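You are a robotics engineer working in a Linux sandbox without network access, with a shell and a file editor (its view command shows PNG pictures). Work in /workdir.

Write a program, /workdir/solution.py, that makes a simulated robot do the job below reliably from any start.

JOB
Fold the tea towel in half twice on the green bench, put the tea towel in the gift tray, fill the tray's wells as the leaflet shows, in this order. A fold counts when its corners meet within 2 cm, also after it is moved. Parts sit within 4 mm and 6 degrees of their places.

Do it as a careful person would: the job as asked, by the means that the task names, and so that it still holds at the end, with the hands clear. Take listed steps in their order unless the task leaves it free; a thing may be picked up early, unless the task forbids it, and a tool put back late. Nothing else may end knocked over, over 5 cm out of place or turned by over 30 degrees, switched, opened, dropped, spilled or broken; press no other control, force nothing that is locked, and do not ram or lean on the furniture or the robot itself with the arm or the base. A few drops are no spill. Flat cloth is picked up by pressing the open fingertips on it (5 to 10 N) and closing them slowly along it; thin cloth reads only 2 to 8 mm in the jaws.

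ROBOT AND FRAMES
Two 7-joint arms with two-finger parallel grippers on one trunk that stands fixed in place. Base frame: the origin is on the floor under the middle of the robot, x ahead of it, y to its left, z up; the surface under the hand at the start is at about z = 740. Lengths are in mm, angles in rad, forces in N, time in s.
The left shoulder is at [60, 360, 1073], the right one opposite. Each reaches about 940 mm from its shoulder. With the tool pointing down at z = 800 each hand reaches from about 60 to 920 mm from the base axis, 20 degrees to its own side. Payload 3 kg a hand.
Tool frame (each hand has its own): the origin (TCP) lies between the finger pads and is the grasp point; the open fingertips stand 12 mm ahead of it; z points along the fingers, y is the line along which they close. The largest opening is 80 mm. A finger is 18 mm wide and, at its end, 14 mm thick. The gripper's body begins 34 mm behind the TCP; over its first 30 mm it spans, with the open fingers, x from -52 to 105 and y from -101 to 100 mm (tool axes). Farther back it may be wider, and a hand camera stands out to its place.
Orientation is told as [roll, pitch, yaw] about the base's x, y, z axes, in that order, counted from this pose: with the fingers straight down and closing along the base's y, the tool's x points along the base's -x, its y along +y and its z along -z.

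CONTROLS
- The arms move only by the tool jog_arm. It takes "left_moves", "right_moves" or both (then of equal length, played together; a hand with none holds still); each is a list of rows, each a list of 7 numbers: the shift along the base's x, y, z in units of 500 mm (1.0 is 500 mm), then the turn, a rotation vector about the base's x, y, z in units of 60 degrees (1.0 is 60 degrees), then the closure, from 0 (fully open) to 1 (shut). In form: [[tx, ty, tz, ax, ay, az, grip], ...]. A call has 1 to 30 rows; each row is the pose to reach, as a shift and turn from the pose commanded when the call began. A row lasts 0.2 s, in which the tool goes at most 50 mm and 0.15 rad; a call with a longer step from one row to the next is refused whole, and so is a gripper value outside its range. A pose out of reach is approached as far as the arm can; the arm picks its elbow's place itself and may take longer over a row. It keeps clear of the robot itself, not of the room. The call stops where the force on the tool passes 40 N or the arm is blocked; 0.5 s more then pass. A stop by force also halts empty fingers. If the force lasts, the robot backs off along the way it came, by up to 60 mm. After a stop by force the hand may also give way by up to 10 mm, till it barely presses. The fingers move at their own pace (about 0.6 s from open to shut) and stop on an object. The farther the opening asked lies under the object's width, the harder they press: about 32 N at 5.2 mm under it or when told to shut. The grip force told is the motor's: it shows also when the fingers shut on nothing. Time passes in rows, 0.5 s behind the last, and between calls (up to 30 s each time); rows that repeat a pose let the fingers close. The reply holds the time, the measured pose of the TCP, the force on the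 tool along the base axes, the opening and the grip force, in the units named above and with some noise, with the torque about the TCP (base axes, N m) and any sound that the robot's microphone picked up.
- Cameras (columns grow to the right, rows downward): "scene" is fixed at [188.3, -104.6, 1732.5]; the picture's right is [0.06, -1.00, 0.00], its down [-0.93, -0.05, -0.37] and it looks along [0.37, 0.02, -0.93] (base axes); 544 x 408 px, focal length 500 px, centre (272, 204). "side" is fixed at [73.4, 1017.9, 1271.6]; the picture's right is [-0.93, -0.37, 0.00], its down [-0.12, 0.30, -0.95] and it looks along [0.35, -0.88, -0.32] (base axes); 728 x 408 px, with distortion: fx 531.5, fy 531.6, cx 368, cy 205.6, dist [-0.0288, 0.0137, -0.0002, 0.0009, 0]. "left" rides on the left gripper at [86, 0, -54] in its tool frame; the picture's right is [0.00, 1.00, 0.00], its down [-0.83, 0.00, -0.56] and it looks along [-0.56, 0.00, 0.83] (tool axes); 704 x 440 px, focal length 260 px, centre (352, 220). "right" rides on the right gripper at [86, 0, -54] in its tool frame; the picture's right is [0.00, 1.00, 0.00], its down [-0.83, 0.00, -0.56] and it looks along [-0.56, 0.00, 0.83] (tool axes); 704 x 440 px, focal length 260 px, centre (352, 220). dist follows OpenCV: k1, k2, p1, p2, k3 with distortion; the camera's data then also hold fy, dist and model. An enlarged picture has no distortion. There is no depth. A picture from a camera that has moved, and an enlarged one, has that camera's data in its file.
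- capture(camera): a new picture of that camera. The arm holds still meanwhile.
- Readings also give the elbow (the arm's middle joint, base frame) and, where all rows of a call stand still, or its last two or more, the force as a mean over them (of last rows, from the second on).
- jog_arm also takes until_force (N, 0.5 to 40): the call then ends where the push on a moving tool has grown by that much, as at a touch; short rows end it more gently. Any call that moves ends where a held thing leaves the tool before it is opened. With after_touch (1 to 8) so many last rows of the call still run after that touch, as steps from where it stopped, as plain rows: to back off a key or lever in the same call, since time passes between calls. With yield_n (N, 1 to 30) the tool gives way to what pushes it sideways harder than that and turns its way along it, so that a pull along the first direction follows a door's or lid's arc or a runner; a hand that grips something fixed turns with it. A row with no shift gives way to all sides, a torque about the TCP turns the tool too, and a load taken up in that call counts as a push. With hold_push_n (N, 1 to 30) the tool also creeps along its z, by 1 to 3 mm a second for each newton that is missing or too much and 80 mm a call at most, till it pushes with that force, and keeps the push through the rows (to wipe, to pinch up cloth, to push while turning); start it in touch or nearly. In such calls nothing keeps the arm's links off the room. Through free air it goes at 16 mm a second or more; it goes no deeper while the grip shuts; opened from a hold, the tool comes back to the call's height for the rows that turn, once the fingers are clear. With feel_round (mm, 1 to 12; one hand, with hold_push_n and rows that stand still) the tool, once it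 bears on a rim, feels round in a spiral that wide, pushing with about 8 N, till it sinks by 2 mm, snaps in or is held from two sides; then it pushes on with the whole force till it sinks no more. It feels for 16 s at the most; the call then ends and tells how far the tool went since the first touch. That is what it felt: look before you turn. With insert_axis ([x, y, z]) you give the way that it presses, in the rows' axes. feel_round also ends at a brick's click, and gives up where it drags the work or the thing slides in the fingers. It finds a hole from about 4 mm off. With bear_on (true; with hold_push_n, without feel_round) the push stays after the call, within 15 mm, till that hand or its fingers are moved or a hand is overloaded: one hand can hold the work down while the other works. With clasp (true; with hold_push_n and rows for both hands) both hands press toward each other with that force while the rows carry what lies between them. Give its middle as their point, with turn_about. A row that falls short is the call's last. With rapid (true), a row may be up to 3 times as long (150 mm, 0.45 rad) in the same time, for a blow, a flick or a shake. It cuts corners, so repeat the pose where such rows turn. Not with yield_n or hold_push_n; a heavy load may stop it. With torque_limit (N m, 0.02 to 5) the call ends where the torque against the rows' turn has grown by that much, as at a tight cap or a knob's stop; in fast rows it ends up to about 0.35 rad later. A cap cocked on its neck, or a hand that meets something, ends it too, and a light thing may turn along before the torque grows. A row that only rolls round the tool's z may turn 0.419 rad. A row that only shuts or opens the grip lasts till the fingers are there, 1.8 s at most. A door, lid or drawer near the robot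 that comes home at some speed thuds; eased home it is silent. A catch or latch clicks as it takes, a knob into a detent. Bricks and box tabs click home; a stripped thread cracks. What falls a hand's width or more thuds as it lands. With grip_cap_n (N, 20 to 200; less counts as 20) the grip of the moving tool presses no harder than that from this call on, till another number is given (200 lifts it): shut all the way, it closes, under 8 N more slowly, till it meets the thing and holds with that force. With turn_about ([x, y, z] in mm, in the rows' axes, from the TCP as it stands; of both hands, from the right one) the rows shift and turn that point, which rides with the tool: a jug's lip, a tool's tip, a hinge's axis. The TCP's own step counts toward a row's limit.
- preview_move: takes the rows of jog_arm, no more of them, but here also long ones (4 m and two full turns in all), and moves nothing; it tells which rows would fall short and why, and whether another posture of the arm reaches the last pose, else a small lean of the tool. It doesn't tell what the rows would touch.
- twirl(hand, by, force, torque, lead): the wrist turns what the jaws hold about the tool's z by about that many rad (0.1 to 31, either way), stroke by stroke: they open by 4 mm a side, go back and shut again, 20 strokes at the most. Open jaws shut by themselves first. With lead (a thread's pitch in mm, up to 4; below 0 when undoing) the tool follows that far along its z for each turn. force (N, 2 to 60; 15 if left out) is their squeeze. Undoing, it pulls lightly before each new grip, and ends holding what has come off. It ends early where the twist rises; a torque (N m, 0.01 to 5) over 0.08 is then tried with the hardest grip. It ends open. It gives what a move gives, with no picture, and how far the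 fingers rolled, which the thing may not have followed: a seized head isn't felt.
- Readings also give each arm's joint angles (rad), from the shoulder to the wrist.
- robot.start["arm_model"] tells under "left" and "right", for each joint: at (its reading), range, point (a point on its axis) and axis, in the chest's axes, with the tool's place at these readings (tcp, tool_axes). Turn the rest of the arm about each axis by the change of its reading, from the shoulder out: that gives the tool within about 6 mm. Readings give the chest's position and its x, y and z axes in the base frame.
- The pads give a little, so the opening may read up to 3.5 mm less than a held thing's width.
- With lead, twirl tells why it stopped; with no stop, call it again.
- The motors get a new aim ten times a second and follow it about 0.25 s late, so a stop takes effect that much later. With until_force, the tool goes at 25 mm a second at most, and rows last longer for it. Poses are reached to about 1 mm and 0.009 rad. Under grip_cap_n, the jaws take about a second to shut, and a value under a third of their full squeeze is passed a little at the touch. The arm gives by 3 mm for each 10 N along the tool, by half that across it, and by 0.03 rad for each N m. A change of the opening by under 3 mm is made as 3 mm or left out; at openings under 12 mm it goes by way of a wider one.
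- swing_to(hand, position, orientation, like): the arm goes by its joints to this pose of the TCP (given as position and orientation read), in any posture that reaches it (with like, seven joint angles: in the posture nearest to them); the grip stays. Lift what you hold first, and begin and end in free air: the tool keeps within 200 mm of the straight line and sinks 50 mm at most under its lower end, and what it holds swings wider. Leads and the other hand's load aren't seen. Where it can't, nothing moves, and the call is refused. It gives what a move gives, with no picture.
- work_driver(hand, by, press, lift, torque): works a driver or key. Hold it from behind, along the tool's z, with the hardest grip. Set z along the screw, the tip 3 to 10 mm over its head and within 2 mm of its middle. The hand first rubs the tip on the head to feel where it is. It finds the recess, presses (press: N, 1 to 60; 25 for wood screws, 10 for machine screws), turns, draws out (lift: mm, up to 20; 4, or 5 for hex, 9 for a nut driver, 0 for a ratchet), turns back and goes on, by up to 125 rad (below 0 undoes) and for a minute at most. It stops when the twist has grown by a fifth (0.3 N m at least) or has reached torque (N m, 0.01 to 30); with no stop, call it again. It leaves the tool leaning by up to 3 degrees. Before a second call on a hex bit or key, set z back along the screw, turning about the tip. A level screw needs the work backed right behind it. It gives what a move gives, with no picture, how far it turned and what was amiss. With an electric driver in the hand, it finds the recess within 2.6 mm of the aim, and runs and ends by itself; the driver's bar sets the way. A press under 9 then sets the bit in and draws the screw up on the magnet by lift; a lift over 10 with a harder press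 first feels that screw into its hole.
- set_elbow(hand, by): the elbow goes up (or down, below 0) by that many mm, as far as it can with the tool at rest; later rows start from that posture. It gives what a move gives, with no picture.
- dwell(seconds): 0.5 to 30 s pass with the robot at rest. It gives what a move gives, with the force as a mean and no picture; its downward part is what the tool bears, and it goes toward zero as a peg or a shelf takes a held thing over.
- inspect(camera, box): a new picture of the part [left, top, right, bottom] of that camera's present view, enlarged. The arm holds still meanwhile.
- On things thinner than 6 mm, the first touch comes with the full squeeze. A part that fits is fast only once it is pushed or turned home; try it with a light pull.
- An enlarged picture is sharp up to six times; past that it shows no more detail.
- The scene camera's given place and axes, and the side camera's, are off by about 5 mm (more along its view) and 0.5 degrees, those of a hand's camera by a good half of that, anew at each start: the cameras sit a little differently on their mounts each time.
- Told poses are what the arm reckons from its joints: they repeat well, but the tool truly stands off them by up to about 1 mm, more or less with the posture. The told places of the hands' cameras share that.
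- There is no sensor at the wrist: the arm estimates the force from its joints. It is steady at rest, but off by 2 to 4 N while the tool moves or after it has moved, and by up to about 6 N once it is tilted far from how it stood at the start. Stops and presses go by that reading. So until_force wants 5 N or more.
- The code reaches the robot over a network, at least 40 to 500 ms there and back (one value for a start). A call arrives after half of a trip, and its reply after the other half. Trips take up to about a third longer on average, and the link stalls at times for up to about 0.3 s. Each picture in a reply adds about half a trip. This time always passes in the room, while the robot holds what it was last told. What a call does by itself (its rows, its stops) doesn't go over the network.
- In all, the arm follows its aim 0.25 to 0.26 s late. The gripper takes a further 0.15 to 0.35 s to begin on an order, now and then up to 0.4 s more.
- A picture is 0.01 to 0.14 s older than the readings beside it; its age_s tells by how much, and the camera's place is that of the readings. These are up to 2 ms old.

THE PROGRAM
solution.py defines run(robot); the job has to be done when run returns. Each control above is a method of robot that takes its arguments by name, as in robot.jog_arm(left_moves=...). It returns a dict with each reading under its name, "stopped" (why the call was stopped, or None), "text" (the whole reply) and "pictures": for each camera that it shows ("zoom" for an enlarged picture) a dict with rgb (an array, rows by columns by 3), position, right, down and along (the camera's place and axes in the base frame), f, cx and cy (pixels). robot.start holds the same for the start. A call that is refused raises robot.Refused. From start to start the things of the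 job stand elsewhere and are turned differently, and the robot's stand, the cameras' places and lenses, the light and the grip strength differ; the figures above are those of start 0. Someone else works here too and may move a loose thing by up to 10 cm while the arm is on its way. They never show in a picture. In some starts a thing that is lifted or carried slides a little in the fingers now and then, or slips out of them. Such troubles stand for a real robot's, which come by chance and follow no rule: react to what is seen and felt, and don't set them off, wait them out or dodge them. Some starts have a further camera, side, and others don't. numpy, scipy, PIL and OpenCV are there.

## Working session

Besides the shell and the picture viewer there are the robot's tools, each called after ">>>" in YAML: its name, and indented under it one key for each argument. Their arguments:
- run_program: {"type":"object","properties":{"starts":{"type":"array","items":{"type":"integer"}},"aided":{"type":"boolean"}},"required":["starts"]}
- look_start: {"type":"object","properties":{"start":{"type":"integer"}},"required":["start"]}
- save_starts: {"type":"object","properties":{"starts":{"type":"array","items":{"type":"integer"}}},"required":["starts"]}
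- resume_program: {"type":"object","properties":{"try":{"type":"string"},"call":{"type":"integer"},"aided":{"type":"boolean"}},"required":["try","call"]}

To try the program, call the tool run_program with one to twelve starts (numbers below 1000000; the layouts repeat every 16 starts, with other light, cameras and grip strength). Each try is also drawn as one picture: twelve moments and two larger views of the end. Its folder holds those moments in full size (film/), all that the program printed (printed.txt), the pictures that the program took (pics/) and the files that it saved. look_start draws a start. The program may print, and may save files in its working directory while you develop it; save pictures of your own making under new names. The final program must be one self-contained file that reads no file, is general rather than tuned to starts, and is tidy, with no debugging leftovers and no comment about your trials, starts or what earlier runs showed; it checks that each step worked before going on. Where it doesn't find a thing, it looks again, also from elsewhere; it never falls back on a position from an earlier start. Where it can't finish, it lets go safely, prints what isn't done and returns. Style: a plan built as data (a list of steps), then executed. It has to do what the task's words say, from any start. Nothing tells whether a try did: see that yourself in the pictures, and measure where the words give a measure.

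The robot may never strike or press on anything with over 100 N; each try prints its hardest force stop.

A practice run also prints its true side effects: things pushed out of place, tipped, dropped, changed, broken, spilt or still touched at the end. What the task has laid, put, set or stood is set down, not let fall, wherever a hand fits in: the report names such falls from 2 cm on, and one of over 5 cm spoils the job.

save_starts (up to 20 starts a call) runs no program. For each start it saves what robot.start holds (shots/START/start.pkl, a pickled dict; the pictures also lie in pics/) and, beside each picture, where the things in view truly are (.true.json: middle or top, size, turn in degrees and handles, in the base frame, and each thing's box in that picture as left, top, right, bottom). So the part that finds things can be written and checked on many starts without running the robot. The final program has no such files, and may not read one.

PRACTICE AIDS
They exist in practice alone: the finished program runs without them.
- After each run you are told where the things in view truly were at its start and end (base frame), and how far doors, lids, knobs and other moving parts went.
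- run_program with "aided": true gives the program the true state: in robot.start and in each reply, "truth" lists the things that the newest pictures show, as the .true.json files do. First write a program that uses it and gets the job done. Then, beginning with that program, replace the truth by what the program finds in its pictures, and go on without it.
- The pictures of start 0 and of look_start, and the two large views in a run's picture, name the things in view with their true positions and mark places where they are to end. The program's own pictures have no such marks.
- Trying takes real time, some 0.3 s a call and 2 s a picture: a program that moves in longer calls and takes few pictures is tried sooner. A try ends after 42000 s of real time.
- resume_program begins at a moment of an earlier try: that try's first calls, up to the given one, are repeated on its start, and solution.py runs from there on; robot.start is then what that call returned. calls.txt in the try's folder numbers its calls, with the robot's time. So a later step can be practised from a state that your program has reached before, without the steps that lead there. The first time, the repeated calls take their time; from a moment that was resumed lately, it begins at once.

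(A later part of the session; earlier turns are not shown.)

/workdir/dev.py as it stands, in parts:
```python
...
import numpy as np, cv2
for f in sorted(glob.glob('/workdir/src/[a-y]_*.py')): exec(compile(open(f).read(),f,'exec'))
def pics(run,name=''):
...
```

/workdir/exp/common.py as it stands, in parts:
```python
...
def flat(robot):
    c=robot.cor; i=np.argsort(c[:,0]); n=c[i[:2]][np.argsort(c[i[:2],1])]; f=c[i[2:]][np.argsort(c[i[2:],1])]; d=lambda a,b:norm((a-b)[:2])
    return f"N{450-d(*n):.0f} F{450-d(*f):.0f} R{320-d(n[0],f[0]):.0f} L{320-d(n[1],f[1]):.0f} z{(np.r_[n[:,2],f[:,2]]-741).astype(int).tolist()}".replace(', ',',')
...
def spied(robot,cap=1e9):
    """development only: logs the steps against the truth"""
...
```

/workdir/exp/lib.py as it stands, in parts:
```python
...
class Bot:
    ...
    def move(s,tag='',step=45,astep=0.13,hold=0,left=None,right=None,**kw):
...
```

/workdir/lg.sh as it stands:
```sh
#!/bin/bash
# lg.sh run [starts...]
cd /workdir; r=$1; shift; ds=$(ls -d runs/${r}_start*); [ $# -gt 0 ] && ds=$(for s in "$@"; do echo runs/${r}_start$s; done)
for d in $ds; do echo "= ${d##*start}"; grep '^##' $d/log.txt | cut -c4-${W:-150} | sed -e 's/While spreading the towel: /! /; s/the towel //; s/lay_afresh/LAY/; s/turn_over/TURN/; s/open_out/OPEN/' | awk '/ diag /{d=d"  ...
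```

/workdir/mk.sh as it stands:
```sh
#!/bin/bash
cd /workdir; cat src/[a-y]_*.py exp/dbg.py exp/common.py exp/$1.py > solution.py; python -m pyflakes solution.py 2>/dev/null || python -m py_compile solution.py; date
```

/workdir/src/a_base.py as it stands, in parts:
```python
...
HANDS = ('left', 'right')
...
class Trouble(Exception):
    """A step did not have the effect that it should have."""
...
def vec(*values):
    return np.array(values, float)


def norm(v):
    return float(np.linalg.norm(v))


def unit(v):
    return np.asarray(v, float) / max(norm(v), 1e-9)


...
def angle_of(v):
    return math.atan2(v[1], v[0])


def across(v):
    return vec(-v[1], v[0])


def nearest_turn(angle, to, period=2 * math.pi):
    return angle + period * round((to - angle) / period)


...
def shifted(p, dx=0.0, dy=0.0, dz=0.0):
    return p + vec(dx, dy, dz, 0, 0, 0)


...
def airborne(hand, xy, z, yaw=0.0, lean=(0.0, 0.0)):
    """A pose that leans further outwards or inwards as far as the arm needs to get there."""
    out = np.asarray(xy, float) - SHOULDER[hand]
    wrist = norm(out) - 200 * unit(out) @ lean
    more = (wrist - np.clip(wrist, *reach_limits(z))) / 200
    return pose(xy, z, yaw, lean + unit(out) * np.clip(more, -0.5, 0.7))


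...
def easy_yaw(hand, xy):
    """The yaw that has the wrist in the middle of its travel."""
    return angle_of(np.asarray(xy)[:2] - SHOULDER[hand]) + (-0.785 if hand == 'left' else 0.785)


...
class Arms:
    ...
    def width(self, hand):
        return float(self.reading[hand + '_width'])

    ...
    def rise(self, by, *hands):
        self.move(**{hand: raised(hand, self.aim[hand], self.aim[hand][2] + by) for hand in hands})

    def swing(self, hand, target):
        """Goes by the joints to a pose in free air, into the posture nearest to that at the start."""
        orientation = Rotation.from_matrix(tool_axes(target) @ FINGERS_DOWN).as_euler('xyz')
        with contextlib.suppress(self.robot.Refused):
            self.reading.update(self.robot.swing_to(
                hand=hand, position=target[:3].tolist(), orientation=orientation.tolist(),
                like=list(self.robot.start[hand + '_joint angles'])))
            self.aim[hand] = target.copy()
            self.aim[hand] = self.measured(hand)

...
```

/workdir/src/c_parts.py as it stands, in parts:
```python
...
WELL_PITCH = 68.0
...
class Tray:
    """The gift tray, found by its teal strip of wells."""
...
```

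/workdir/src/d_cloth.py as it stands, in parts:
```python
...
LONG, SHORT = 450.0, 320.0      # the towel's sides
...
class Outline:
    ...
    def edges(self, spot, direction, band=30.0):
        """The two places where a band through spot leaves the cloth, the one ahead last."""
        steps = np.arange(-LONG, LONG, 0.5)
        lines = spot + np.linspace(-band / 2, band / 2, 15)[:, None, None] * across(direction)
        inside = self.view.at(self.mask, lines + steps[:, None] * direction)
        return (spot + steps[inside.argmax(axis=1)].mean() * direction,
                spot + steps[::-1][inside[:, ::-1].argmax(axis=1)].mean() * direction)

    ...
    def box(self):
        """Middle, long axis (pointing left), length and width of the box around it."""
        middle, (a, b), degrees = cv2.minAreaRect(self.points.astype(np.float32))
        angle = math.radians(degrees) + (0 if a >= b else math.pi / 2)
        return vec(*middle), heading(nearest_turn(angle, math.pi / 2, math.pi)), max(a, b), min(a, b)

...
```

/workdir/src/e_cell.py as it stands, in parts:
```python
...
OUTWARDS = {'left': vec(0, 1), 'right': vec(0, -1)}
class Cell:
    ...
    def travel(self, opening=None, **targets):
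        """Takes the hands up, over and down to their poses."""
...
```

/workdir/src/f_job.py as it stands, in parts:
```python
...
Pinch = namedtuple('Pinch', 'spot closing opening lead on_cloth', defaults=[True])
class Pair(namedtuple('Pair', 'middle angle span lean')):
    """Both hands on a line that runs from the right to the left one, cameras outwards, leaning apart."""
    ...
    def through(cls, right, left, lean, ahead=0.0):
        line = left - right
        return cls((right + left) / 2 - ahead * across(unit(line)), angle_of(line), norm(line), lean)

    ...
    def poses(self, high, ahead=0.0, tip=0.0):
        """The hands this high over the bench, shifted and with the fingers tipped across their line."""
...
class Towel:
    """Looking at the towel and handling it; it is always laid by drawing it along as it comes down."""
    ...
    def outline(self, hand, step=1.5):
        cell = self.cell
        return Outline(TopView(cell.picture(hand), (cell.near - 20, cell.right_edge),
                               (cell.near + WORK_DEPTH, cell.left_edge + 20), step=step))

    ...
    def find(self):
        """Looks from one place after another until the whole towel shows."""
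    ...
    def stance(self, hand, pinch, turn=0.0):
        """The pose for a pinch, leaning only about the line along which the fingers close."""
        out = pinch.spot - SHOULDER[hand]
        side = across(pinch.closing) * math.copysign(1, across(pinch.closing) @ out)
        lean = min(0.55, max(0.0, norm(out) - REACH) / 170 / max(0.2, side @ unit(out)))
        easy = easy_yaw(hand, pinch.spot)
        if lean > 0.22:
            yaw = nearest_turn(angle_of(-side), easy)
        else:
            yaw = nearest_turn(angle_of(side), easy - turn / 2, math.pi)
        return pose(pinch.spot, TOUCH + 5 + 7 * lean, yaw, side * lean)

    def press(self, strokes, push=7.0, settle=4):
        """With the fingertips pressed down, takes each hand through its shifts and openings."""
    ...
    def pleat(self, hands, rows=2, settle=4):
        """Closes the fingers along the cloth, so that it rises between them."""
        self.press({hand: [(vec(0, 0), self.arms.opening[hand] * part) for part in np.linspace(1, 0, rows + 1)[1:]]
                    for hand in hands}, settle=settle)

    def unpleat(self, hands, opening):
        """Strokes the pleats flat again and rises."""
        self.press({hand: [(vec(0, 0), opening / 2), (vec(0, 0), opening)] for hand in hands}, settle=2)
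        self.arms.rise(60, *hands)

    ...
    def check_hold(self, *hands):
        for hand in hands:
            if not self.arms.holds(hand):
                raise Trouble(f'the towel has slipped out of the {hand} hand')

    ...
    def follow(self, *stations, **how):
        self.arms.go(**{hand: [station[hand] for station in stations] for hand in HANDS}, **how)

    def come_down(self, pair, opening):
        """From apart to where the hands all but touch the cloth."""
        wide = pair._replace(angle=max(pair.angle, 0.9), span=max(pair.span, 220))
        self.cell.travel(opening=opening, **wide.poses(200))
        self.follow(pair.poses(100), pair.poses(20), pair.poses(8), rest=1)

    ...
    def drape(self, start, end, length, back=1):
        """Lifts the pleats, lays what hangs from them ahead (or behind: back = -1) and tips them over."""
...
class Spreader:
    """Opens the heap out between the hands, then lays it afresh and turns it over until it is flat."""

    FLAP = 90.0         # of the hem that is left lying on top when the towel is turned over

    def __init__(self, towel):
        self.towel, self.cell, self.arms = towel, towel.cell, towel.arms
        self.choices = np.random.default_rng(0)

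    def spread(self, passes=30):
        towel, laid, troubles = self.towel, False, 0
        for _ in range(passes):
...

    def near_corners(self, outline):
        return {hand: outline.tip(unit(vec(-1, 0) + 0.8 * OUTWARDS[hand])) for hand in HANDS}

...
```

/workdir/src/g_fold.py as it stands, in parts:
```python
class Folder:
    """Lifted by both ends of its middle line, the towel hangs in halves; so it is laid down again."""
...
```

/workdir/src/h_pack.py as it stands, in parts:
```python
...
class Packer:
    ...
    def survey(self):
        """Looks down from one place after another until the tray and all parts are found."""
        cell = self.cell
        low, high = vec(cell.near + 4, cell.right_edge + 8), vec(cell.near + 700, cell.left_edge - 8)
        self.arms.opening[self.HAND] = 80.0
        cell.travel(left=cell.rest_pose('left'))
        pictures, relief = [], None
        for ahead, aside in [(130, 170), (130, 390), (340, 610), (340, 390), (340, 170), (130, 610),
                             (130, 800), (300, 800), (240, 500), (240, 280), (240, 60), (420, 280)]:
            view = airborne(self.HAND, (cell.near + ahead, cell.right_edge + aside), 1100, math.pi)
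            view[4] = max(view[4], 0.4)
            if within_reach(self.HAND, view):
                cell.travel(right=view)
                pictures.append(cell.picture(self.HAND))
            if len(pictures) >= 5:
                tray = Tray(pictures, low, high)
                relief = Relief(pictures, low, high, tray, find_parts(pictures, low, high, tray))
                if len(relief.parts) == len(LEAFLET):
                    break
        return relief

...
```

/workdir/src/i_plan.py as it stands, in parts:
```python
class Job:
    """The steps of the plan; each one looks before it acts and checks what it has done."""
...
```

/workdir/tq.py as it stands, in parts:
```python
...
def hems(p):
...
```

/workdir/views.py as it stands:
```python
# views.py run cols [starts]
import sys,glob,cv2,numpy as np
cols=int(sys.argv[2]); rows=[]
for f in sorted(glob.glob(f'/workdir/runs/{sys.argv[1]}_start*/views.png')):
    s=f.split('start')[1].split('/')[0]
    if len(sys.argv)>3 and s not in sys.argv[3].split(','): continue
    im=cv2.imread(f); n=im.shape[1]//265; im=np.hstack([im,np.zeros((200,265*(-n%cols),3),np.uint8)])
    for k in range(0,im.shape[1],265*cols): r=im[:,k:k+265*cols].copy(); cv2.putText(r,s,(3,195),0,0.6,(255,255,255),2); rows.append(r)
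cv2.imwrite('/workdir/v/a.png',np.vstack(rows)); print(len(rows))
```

```bash
cd /workdir; ./lg.sh 059 5 9 14 | cut -c1-100; for s in 2 4 5 7 9 12 14; do echo -n "$s: "; grep -E "pinch>pleat>press" runs/059_start$s/log.txt | python -c "
import sys,re
for l in sys.stdin:
    m=re.findall(r'\[\S+ \S+ (\d+)\] F\[\S+ \S+ (\S+)\] w(\S+)',l)
    if all(int(x[0])<770 for x in m): print('/'.join(x[2] for x in m),end=' ')
"; echo; done
```

```text
= 5
#64 Could not stand the parts clear of the folding place: the copper cup is not between the fingers.
#131 start 290x212 a29 k[51,58,23,78] N267 F224 R244 L246 z[0,0,4,0] 
#191 OPEN 471x276 a77 k[16,4,41,61] N2 F65 R160 L80 z[0,0,0,11]  d379 d510
#198 ! is not between the fingers.
#203 LAY 450x302 a77 k[7,4,5,72] N15 F65 R143 L52 z[0,0,4,16] 
#215 LAY 461x305 a89 k[3,21,3,35] N-0 F54 R95 L32 z[0,0,0,0] 
#220 ! is not between the fingers.
#225 TURN 465x298 a88 k[4,24,5,43] N7 F52 R116 L41 z[0,0,0,0] 
#235 TURN 472x209 a63 k[22,7,31,4] N18 F6 R274 L235 z[30,0,8,10]  p[2.1,2.3]
#242 ! is not between the fingers.
#247 LAY 471x207 a62 k[17,6,37,4] N27 F4 R280 L236 z[28,6,5,9] 
#284 ! the right hand stayed 110 mm short: None. d404
#289 OPEN 374x172 a28 k[38,67,18,59] N445 F376 R29 L73 z[20,22,0,7] 
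#300 ! the right hand stayed 192 mm short: None.
#305 OPEN 273x206 a25 k[24,38,38,80] N439 F400 R145 L154 z[22,29,0,5] 
#315 ! the right hand stayed 176 mm short: None.
#320 OPEN 276x175 a23 k[46,26,18,71] N436 F401 R152 L187 z[0,0,14,0] 
#330 ! the right hand stayed 120 mm short: None.
#336 OPEN 442x130 a29 k[72,15,25,42] N355 F438 R-57 L-13 z[19,6,0,11] 
#336 enough
= 9
#104 start 300x188 a29 k[38,54,25,62] N362 F407 R82 L100 z[0,0,0,0] 
#134 ! is not between the fingers. d416
#140 OPEN 507x231 a46 k[33,103,10,135] N-23 F169 R61 L214 z[0,10,0,2] 
#175 OPEN 430x307 a78 k[38,4,48,20] N66 F20 R116 L71 z[0,0,0,13]  d508
#187 LAY 425x331 a90 k[2,2,29,38] N42 F35 R131 L-1 z[0,0,0,12] 
#197 TURN 425x235 a64 k[6,3,62,19] N56 F31 R257 L189 z[0,0,0,1]  p[2.5,4.0]
#209 LAY 416x320 a82 k[2,13,28,16] N49 F112 R61 L1 z[0,8,2,2] 
#219 TURN 427x236 a59 k[35,13,39,17] N117 F27 R223 L165 z[1,0,11,6]  p[1.9,3.1]
#279 OPEN 434x305 a73 k[31,11,56,10] N39 F17 R105 L72 z[18,0,5,0]  d460 d510
#285 ! has slipped out of the right hand.
#290 LAY 437x290 a71 k[17,11,57,10] N37 F14 R114 L74 z[14,0,3,1] 
#302 LAY 480x287 a78 k[3,46,52,55] N33 F9 R99 L59 z[7,10,0,2] 
#307 ! is not between the fingers.
#312 TURN 471x286 a77 k[4,37,55,50] N48 F11 R98 L66 z[24,10,0,4] 
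#317 ! is not between the fingers.
#322 TURN 471x283 a76 k[3,36,60,46] N52 F12 R98 L80 z[26,10,0,3] 
#327 ! is not between the fingers.
#332 TURN 473x282 a77 k[3,38,59,50] N47 F12 R104 L82 z[26,9,0,3] 
#422 OPEN 411x285 a74 k[20,3,30,11] N116 F52 R135 L80 z[0,5,22,7]  d412 d396 d479
#422 enough
= 14
#85 Could not stand the parts clear of the folding place: the copper cup is not between the fingers.
#149 start 280x251 a34 k[19,57,76,31] N314 F251 R211 L212 z[0,0,0,3] 
#208 OPEN 438x298 a78 k[23,4,26,25] N35 F19 R75 L48 z[0,0,0,0]  d435 d510
#220 LAY 456x324 a94 k[3,9,5,41] N-3 F1 R50 L-1 z[0,4,0,3] 
#230 TURN 466x234 a69 k[12,7,22,26] N-4 F-0 R213 L190 z[0,6,11,9]  p[2.6,2.6]
#237 ! is not between the fingers.
#242 LAY 463x227 a68 k[13,8,10,30] N7 F2 R217 L198 z[0,1,10,9] 
#249 ! is not between the fingers.
#254 LAY 460x226 a67 k[18,8,15,26] N14 F3 R215 L195 z[0,0,8,8] 
#261 ! is not between the fingers.
#266 LAY 459x225 a67 k[12,8,13,27] N15 F5 R215 L195 z[0,2,9,8] 
#306 OPEN 450x311 a79 k[18,4,51,16] N5 F31 R81 L60 z[11,10,0,0]  d510
#313 ! is not between the fingers.
#318 LAY 443x299 a77 k[9,4,38,7] N9 F30 R71 L58 z[9,6,0,0] 
#325 ! is not between the fingers.
#330 LAY 444x299 a78 k[6,7,39,3] N11 F32 R69 L58 z[10,9,0,0] 
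#337 ! is not between the fingers.
#342 LAY 449x300 a79 k[4,10,39,3] N8 F34 R66 L56 z[9,7,2,0] 
#342 enough
2: 4.4/6.3 3.4/3.0 3.4/2.9 0.0/2.1 2.5/2.3 2.5/0.0 2.5/0.0 2.7/0.0 4.6/2.7 3.6/3.2 79.6/2.7 2.3/0.0 
4: 4.7/2.9 2.3/2.3 2.9/2.1 7.3/3.4 2.6/0.0 5.7/5.2 2.9/3.6 3.6/0.0 3.1/7.3 2.6/2.6 79.8/3.4 
5: 7.1/4.2 3.6/2.1 3.6/1.9 0.0/2.3 2.1/3.4 2.3/0.0 2.1/4.8 
7: 3.5/8.6 4.3/2.3 2.7/5.5 4.3/3.1 2.7/3.9 2.7/3.5 2.7/2.3 0.0/2.7 0.0/2.7 0.0/2.7 
9: 6.5/2.4 2.9/2.9 3.0/2.9 7.0/7.0 2.4/2.9 3.8/2.9 2.5/2.5 3.4/2.7 15.0/11.5 2.9/3.8 2.4/4.3 2.5/4.3 1.8/4.6 79.6/3.0 
12: 4.2/2.8 2.8/2.5 79.8/4.5 2.2/2.2 4.5/4.2 4.2/2.8 2.5/2.2 2.5/0.0 2.5/0.0 2.8/0.0 3.4/2.8 2.5/2.8 
14: 3.7/2.7 3.4/2.9 2.9/2.2 2.4/2.2 2.6/0.0 2.7/0.0 2.9/0.0 3.4/2.2 79.8/3.0 2.2/0.0 2.4/0.0 2.2/0.0 
```

```bash
cd /workdir; grep -h -B3 "stayed.*None" runs/059_start*/log.txt | grep REACH | sed -e 's/out of reach, approached as far as the arm can//; s/F\[[^]]*\]//g; s/jog_arm //' | cut -c1-260 | awk '!s[$2 $(NF-8)]++' | head -20; python views.py 059 8 2,12,14
```

```text
49 clear_bench>survey>travel t=94  | l [380 660 1080]  w79.9 | r [473 -534 1092]  w79.9 REACH right hand : row 4 (row 4: joint 3, 7 at its end (1 is at the shoulder); short by 8.0 mm and 0.105 rad)
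346 open_out>draw_diagonal>travel t=867  | l [488 600 762]  w4.5 | r [473 83 1014]  w79.8 REACH right hand : row 11 (row 11: the arm would meet the other arm; short by 9.0 mm and 0.017 rad)
243 take_tips>pinch>travel t=647  | l [695 0 776]  w79.4 | r [419 -330 1078]  w79.6 REACH left hand : row 9 (row 9: joint 3, 7 at its end (1 is at the shoulder); short by 13.0 mm and 0.017 rad)
284 take_tips>close_look>travel t=790  | l [576 534 764]  w3.1 | r [575 192 983]  w80.0 REACH right hand : row 3 (row 3: the arm would meet the other arm; short by 10.0 mm and 0.017 rad)
6
```

View /workdir/v/a.png

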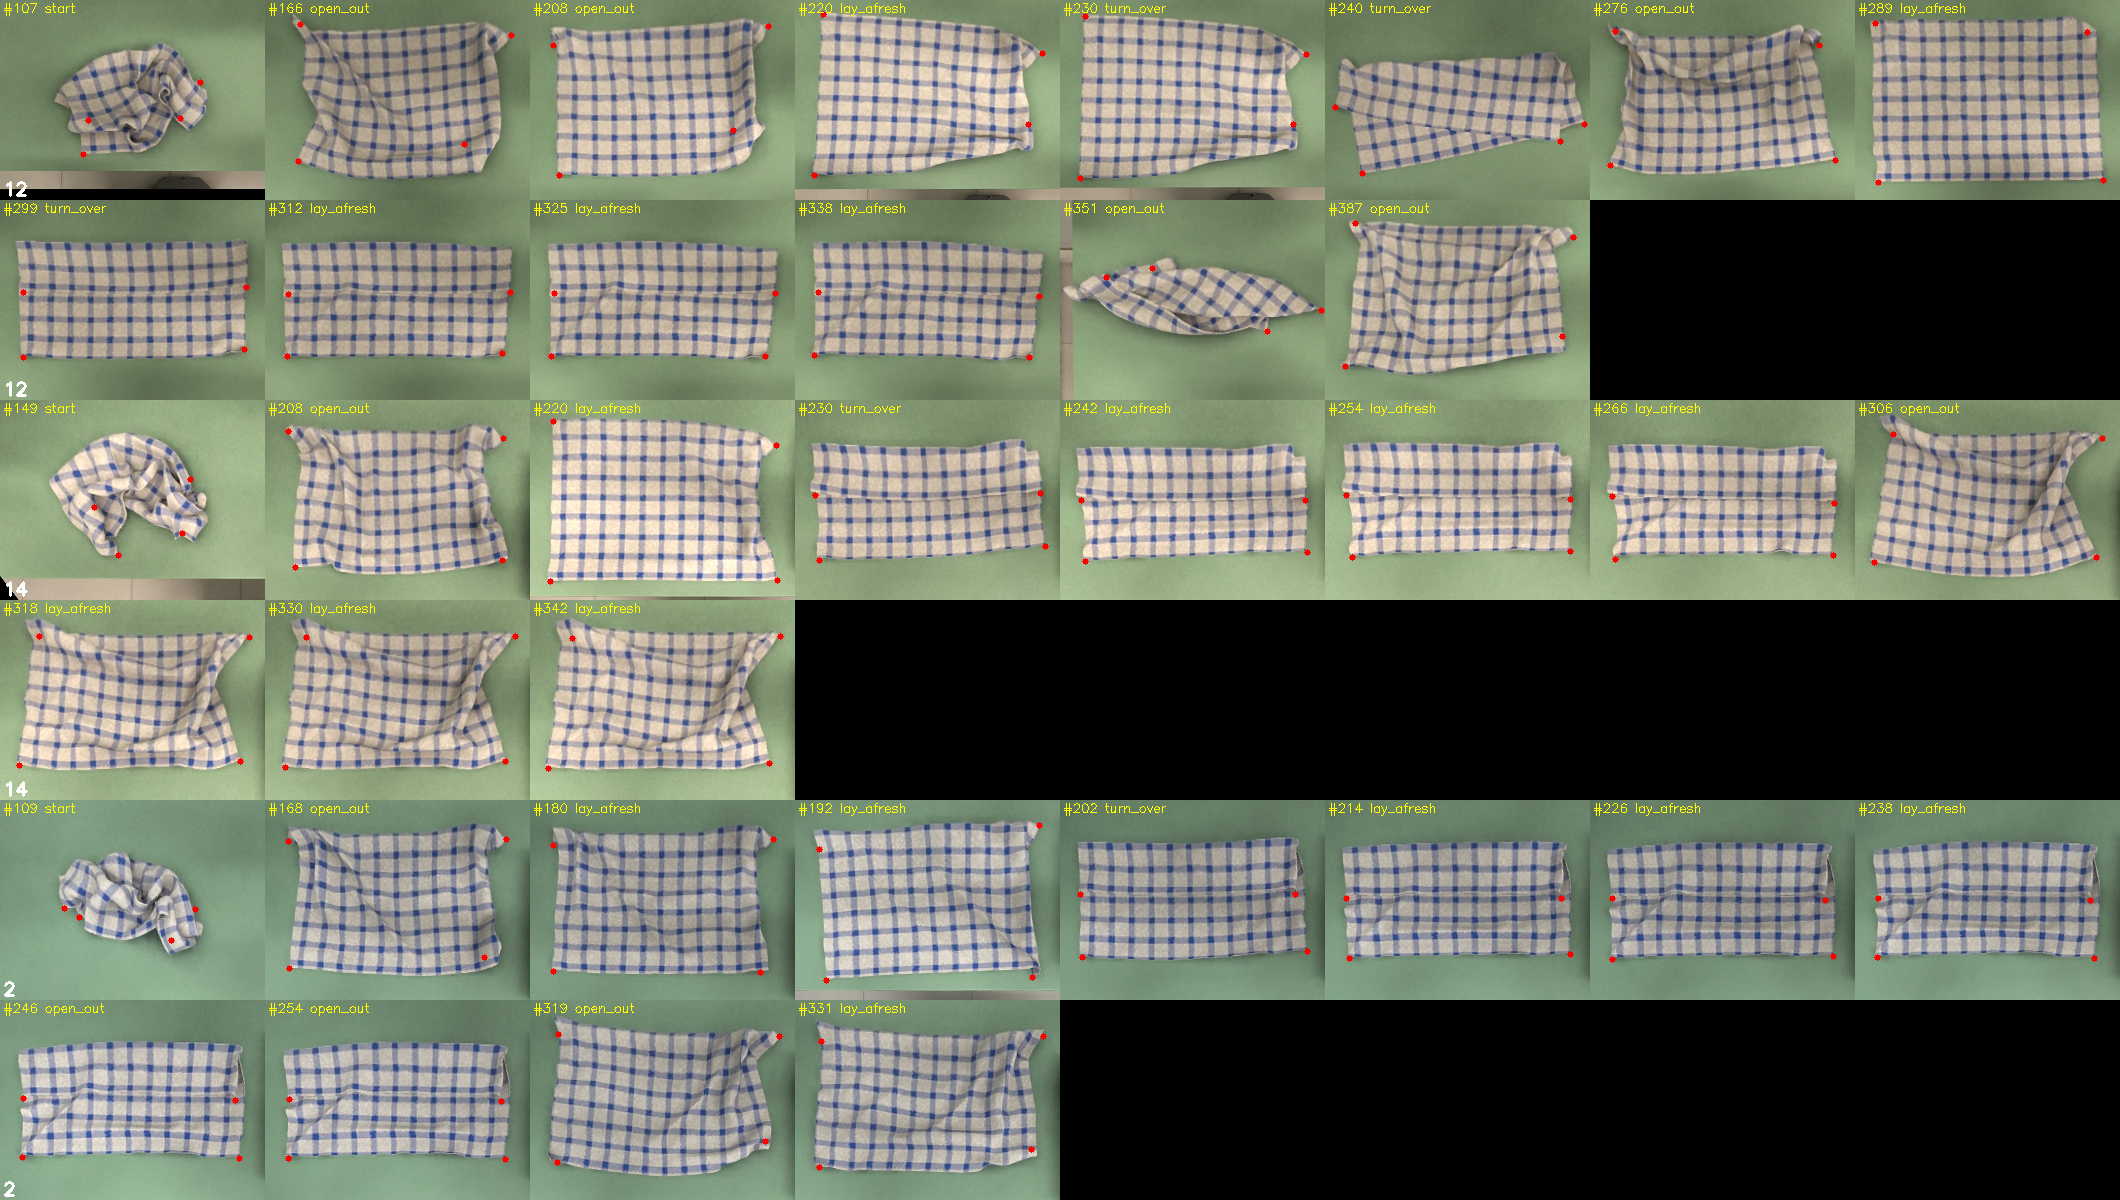

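```bash
cd /workdir; python - <<'E'
import re,glob,numpy as np,collections
R=collections.defaultdict(list)
for f in sorted(glob.glob('runs/059_start*/log.txt')+glob.glob('runs/026_start*/log.txt')):
    c=None
    for l in open(f):
        if l.startswith('      ['): c=np.array([[float(x) for x in m.split()] for m in re.findall(r'\[([^]]*)\]',l)])
        if ('pinch>pleat>press' in l and kind=='lay') or 'take_hem>pinch>press' in l:
            for p,w in re.findall(r'\[(\S+ \S+ \d+)\] F\[[^]]*\] w(\S+)',l):
                p=np.array(p.split(),float); d=np.linalg.norm(c[:,:2]-p[:2],axis=1); R[int(d.argmin())].append(f'{w}@{d.min():.0f}')
        if l[0].isdigit() and 'pinch>travel' in l: kind='lay' if 'lay_afresh' in l else 'x'
for k in sorted(R): print(k,' '.join(R[k]))
E
```

```text
0 3.4@31 2.5@34 2.3@71 3.0@67 3.1@37 2.2@38 21.3@14 2.9@36 3.1@24 3.6@31 2.2@44 2.2@56 2.2@40 2.4@38 2.2@41 2.1@45 2.3@32 2.3@41 3.4@15 2.3@25 3.4@24 0.0@23 7.0@11
1 2.9@26 2.3@57 2.0@38 0.0@40 1.3@27 2.2@41 0.0@34 0.0@37 0.0@36 0.0@39 0.0@45 0.0@45 0.0@45 0.0@46 0.0@44 0.0@36 0.0@26 0.0@20 0.0@25 2.9@32 15.0@39 2.9@37
2 2.9@37 3.0@65 2.2@35 2.6@39 2.9@37 2.2@20 2.5@39 2.5@41 2.8@41 2.6@35 2.7@42 2.9@40 2.5@44 2.5@45 2.7@44 2.6@37 2.3@42 2.7@41 2.7@37 2.7@36 2.4@40 11.5@42 3.8@42
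3 2.2@37 2.8@36 2.3@46 2.7@73 0.0@38 1.7@38 20.3@36 3.9@37 2.5@34 1.9@34 2.5@43 2.4@41 0.0@44 0.0@42 0.0@45 0.0@44 2.5@42 0.0@37 7.3@38 0.0@36 2.1@33 7.0@36
```

```bash
cd /workdir; python - <<'E'
p='/workdir/src/'
s=open(p+'f_job.py').read()
s=s.replace("yaw = nearest_turn(angle_of(side), easy - turn / 2, math.pi)","yaw = nearest_turn(angle_of(side), easy - np.clip(turn / 2, -0.85, 0.85), math.pi)")
s=s[:s.index("    def near_corners")]+'''    def take_near_hem(self, outline, flap, opening):
        """Pleats both ends of a line that runs this far behind the near hem."""
        towel, (middle, axis, length, _) = self.towel, outline.box()
        spots, inset = [], self.choices.uniform(18, 24)
        for out in -axis, axis:
            on_line = outline.edges(middle + out * (length / 2 - 70), across(axis))[1] - flap * across(axis)
            spots.append(outline.edges(on_line, out)[1] - inset * out)
        pair = Pair.through(*spots, 0)
        towel.come_down(pair, opening)
        towel.pleat(HANDS)
        if min(self.arms.width(hand) for hand in HANDS) < 1.4:
            towel.unpleat(HANDS, opening + 4)
            raise Trouble('the towel is not between the fingers')
        return pair

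    def turn_over(self, outline, opening):
        """Turns what is tucked under to the top, where it falls open as the towel is laid."""
        pair, body = self.take_near_hem(outline, self.FLAP, opening), SHORT - self.FLAP
        end = Pair(vec(max(self.cell.near + 65, 300) + body, self.towel.middle[1]), math.pi / 2, pair.span, 0)
        self.towel.drape(pair, end, body, -1)

    def lay_afresh(self, outline, opening):
        """Hangs the towel from its near hem and lays it again, with a step back to lay that hem outwards."""
        towel, flap = self.towel, opening / 2 + 25
        pair, body = self.take_near_hem(outline, flap, opening), SHORT - flap
        end = Pair(vec(towel.hems[-1] + flap + 30, towel.middle[1]), math.pi / 2, pair.span, 0)
        towel.follow(pair.poses(body / 2 + 20, 90), end.poses(body + 20, body + 25), step=35, rest=3, within=25)
        towel.check_hold(*HANDS)
        towel.follow(end.poses(body - 35, body - 35), end.poses(body / 2 - 18, body / 2 - 35), end.poses(45, 0), step=30)
        towel.follow(end.poses(34, 5), end.poses(6, 45), end.poses(4, 15), step=10)
        towel.check_hold(*HANDS)
        towel.press({hand: [(vec(-15, 0) * part + OUTWARDS[hand] * 4 * part, (opening + 6) * min(1, 2 * part))
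                            for part in (0.25, 0.5, 0.75, 1)] for hand in HANDS}, settle=3)
        self.arms.rise(60, *HANDS)
'''
s=s.replace("FLAP = 90.0 ","FLAP = 80.0 ")
open(p+'f_job.py','w').write(s)
s=open(p+'h_pack.py').read()
s=s.replace("""            view = airborne(self.HAND, (cell.near + ahead, cell.right_edge + aside), 1100, math.pi)
""","""            xy = vec(cell.near + ahead, cell.right_edge + aside)
            view = airborne(self.HAND, xy, 1100, min(math.pi, easy_yaw(self.HAND, xy) + 2.35))
""")
open(p+'h_pack.py','w').write(s)
s=open('/workdir/exp/dbg.py').read()
s=s.replace("""w{l[h+'_width']}\"""","""w{l[h+'_width']} J{','.join(f'{x:.1f}' for x in np.array(l[h+'_joint angles'])[[0,1,2,4,6]])}\"""")
open('/workdir/exp/dbg.py','w').write(s)
open('/workdir/exp/common.py','a').write('''def resumed(robot,near,by,cap=1e9):
    robot,S,true=spied(robot,cap); j=Job(robot); c=j.cell; c.near,c.left_edge,c.right_edge=near,by+640,by-640; c.arms.opening.update(left=80,right=80)
    T=Tray.__new__(Tray); T.strip=vec(near+170,by-382); T.along=vec(1,0); T.compartment=T.strip+(0,139); T.wells=[T.strip+(1.5-i)*WELL_PITCH*T.along for i in range(4)]
    j.tray=T; j.towel=Towel(c,T); j.spreader,j.folder=Spreader(j.towel),Folder(j.towel)
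    return robot,j,true
''')
E
grep -n "_width" exp/dbg.py | cut -c1-330
cat > exp/u4.py <<'E'
def run(robot):
    robot,j,true=resumed(robot,330,-50); t,s=j.towel,j.spreader
    try:
        s.lay_afresh(t.find(),40); s.turn_over(t.find(),46); s.lay_afresh(t.find(),40); t.find()
    except Exception: print('CRASH',traceback.format_exc()[-600:])
E
./mk.sh u4
```

```text
12:        if 'time' in l: t+=f" t={l['time']:.0f} {l['stopped'] or ''}"+''.join(f" | {h[0]} {f(l[h+'_position'])} F{f(l[h+'_ft_force'])} w{l[h+'_width']} J{','.join(f'{x:.1f}' for x in np.array(l[h+'_joint angles'])[[0,1,2,4,6]])}" for h in ('left','right'))
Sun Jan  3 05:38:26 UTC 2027
```

>>> resume_program:
  try: "056_start16"
  call: 105
  aided: true

```text
start 16: the program ran to its end; ended at 386 s after 27 calls; force stops 0; side effects: none; picture: runs/060_start16/film.png
truly, at the start (base frame, mm): tea towel middle [498.0, 166.0, 758.0], its own corners [[425.0, 119.0, 741.0], [477.0, 52.0, 741.0], [505.0, 241.0, 741.0], [437.0, 270.0, 742.0]], 26% lying open; green bench top [695.0, -50.0, 740.0], turned 90.0 degrees; gift tray top [500.0, -293.0, 744.0], turned 90.0 degrees; copper cup middle [760.0, -293.0, 770.0], turned -135.0 degrees; copper cup middle [707.0, -95.0, 770.0], turned 84.0 degrees; tea tin middle [729.0, -210.0, 775.0], turned -135.0 degrees; pocket flask middle [740.0, -418.0, 820.0], turned -178.0 degrees; gift tray middle [500.0, -330.0, 757.0], turned -90.0 degrees
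truly, at the end (base frame, mm): tea towel middle [565.0, 280.0, 744.0], its own corners [[485.0, 56.0, 741.0], [579.0, 53.0, 750.0], [525.0, 498.0, 743.0], [487.0, 508.0, 741.0]], 53% lying open; green bench top [695.0, -50.0, 740.0], turned 90.0 degrees; gift tray top [500.0, -293.0, 744.0], turned 90.0 degrees; copper cup middle [760.0, -293.0, 770.0], turned -135.0 degrees; copper cup middle [707.0, -95.0, 770.0], turned 84.0 degrees; tea tin middle [729.0, -210.0, 775.0], turned -135.0 degrees; pocket flask middle [740.0, -418.0, 820.0], turned -178.0 degrees; gift tray middle [500.0, -330.0, 757.0], turned -90.0 degrees
```

```bash
cd /workdir; W=700 ./lg.sh 060; python views.py 060 4
```

```text
= 16
#2 start 458x251 a77 k[10,7,14,4] N-2 F1 R167 L158 z[13,0,9,2] 
#12 LAY 465x289 a87 k[17,19,12,7] N5 F-5 R32 L63 z[8,0,0,7] 
#22 TURN 465x196 a57 k[16,11,10,6] N-5 F-2 R228 L286 z[0,0,9,2]  p[2.7,4.9]
#27 CRASH on.py", line 1394, in run    s.LAY(t.find(),40); s.TURN(t.find(),46); s.lay_afresh(t.find(),40); t.find()                                                         ~~~~~~~~~~~~^^^^^^^^^^^^^  File "solution.py", line 1361, in g    r=f(*a,**k)  File "solution.py", line 970, in lay_afresh    pair, body = self.take_near_hem(outline, flap, opening), SHORT - flap                 ~~~~~~~~~~~~~~~~~~^^^^^^^^^^^^^^^^^^^^^^^^  File "solution.py", line 958, in take_near_hem    raise Trouble('is not between the fingers')<run_path>.Trouble: the towel is not between the fingers
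1
```

View /workdir/v/a.png

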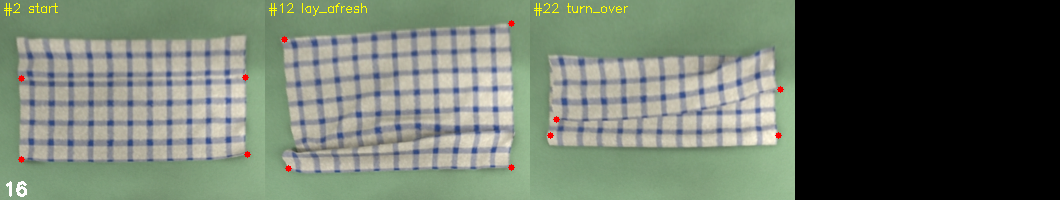

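```bash
cd /workdir; cat > exp/u3.py <<'E'
def run(robot):
    robot,j,true=resumed(robot,330,-50); t,cell=j.towel,j.cell; A=cell.arms
    A.move(right=shifted(A.aim['right'],dz=3))
    def trial(beta,w,extra,rows=2):
        c=robot.cor.copy(); st={}; idx={'right':1,'left':2}; b=math.radians(beta)
        for h,i in idx.items():
            along=unit((c[3-i]-c[i])[:2]); nor=across(along)*(-1 if h=='right' else 1); cl=along*math.cos(b)-nor*math.sin(b); r=w/2+7
            st[h]=t.stance(h,Pinch(c[i][:2]+along*(r*math.cos(b)+9*math.sin(b)+extra)+nor*(r*math.sin(b)+9*math.cos(b)+extra),cl,w,along))
        cell.travel(opening=w,**st); t.pleat(HANDS,rows); ws=[A.width(h) for h in idx]
        t.unpleat(HANDS,w+2); print(f'b{beta} w{w} e{extra} r{rows}',ws,flat(robot))
    for e in 0,4,8:
        for a in [(45,60),(20,44),(70,44),(30,54),(60,54),(0,40)]: trial(*a,e)
E
./mk.sh u3
```

```text
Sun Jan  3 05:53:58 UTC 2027
```

>>> resume_program:
  try: "056_start16"
  call: 105
  aided: true

```text
start 16: the program ran to its end; ended at 557 s after 73 calls; force stops 0; side effects: none; picture: runs/061_start16/film.png
truly, at the start (base frame, mm): tea towel middle [498.0, 166.0, 758.0], its own corners [[425.0, 119.0, 741.0], [477.0, 52.0, 741.0], [505.0, 241.0, 741.0], [437.0, 270.0, 742.0]], 26% lying open; green bench top [695.0, -50.0, 740.0], turned 90.0 degrees; gift tray top [500.0, -293.0, 744.0], turned 90.0 degrees; copper cup middle [760.0, -293.0, 770.0], turned -135.0 degrees; copper cup middle [707.0, -95.0, 770.0], turned 84.0 degrees; tea tin middle [729.0, -210.0, 775.0], turned -135.0 degrees; pocket flask middle [740.0, -418.0, 820.0], turned -178.0 degrees; gift tray middle [500.0, -330.0, 757.0], turned -90.0 degrees
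truly, at the end (base frame, mm): tea towel middle [483.0, 283.0, 743.0], its own corners [[480.0, 63.0, 750.0], [328.0, 82.0, 743.0], [366.0, 516.0, 741.0], [519.0, 500.0, 743.0]], 71% lying open; green bench top [695.0, -50.0, 740.0], turned 90.0 degrees; gift tray top [500.0, -293.0, 744.0], turned 90.0 degrees; copper cup middle [760.0, -293.0, 770.0], turned -135.0 degrees; copper cup middle [707.0, -95.0, 770.0], turned 84.0 degrees; tea tin middle [729.0, -210.0, 775.0], turned -135.0 degrees; pocket flask middle [740.0, -418.0, 820.0], turned -178.0 degrees
```

```bash
cd /workdir; ./lg.sh 061
```

```text
= 16
#5 b45 w60 e0 r2 [2.3, 3.4] N19 F9 R171 L163 z[11,0,10,2]
#9 b20 w44 e0 r2 [7.6, 5.3] N18 F11 R176 L162 z[5,0,10,2]
#13 b70 w44 e0 r2 [3.8, 4.2] N11 F12 R169 L166 z[3,0,10,2]
#17 b30 w54 e0 r2 [2.7, 8.4] N23 F9 R166 L162 z[4,1,10,3]
#21 b60 w54 e0 r2 [2.7, 3.0] N14 F12 R178 L169 z[2,0,10,2]
#25 b0 w40 e0 r2 [2.3, 3.0] N16 F10 R166 L161 z[3,0,9,2]
#29 b45 w60 e4 r2 [3.0, 3.4] N19 F11 R175 L163 z[0,0,10,2]
#33 b20 w44 e4 r2 [4.9, 4.2] N20 F13 R175 L162 z[2,1,10,2]
#37 b70 w44 e4 r2 [6.5, 3.4] N13 F10 R163 L173 z[1,0,10,2]
#41 b30 w54 e4 r2 [7.6, 2.7] N20 F12 R164 L166 z[1,1,10,2]
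#45 b60 w54 e4 r2 [2.7, 3.0] N12 F11 R173 L173 z[1,1,10,2]
#49 b0 w40 e4 r2 [3.0, 4.6] N15 F11 R167 L164 z[1,0,10,2]
#53 b45 w60 e8 r2 [3.0, 3.4] N19 F14 R175 L163 z[1,0,10,2]
#57 b20 w44 e8 r2 [0.0, 2.3] N21 F13 R173 L162 z[4,2,10,2]
#61 b70 w44 e8 r2 [0.0, 3.4] N11 F13 R170 L174 z[5,0,10,2]
#65 b30 w54 e8 r2 [2.7, 7.2] N22 F13 R171 L166 z[2,0,10,2]
#69 b60 w54 e8 r2 [2.3, 3.0] N13 F13 R171 L175 z[1,1,10,2]
#73 b0 w40 e8 r2 [2.7, 3.4] N14 F11 R167 L166 z[2,0,9,2]
```

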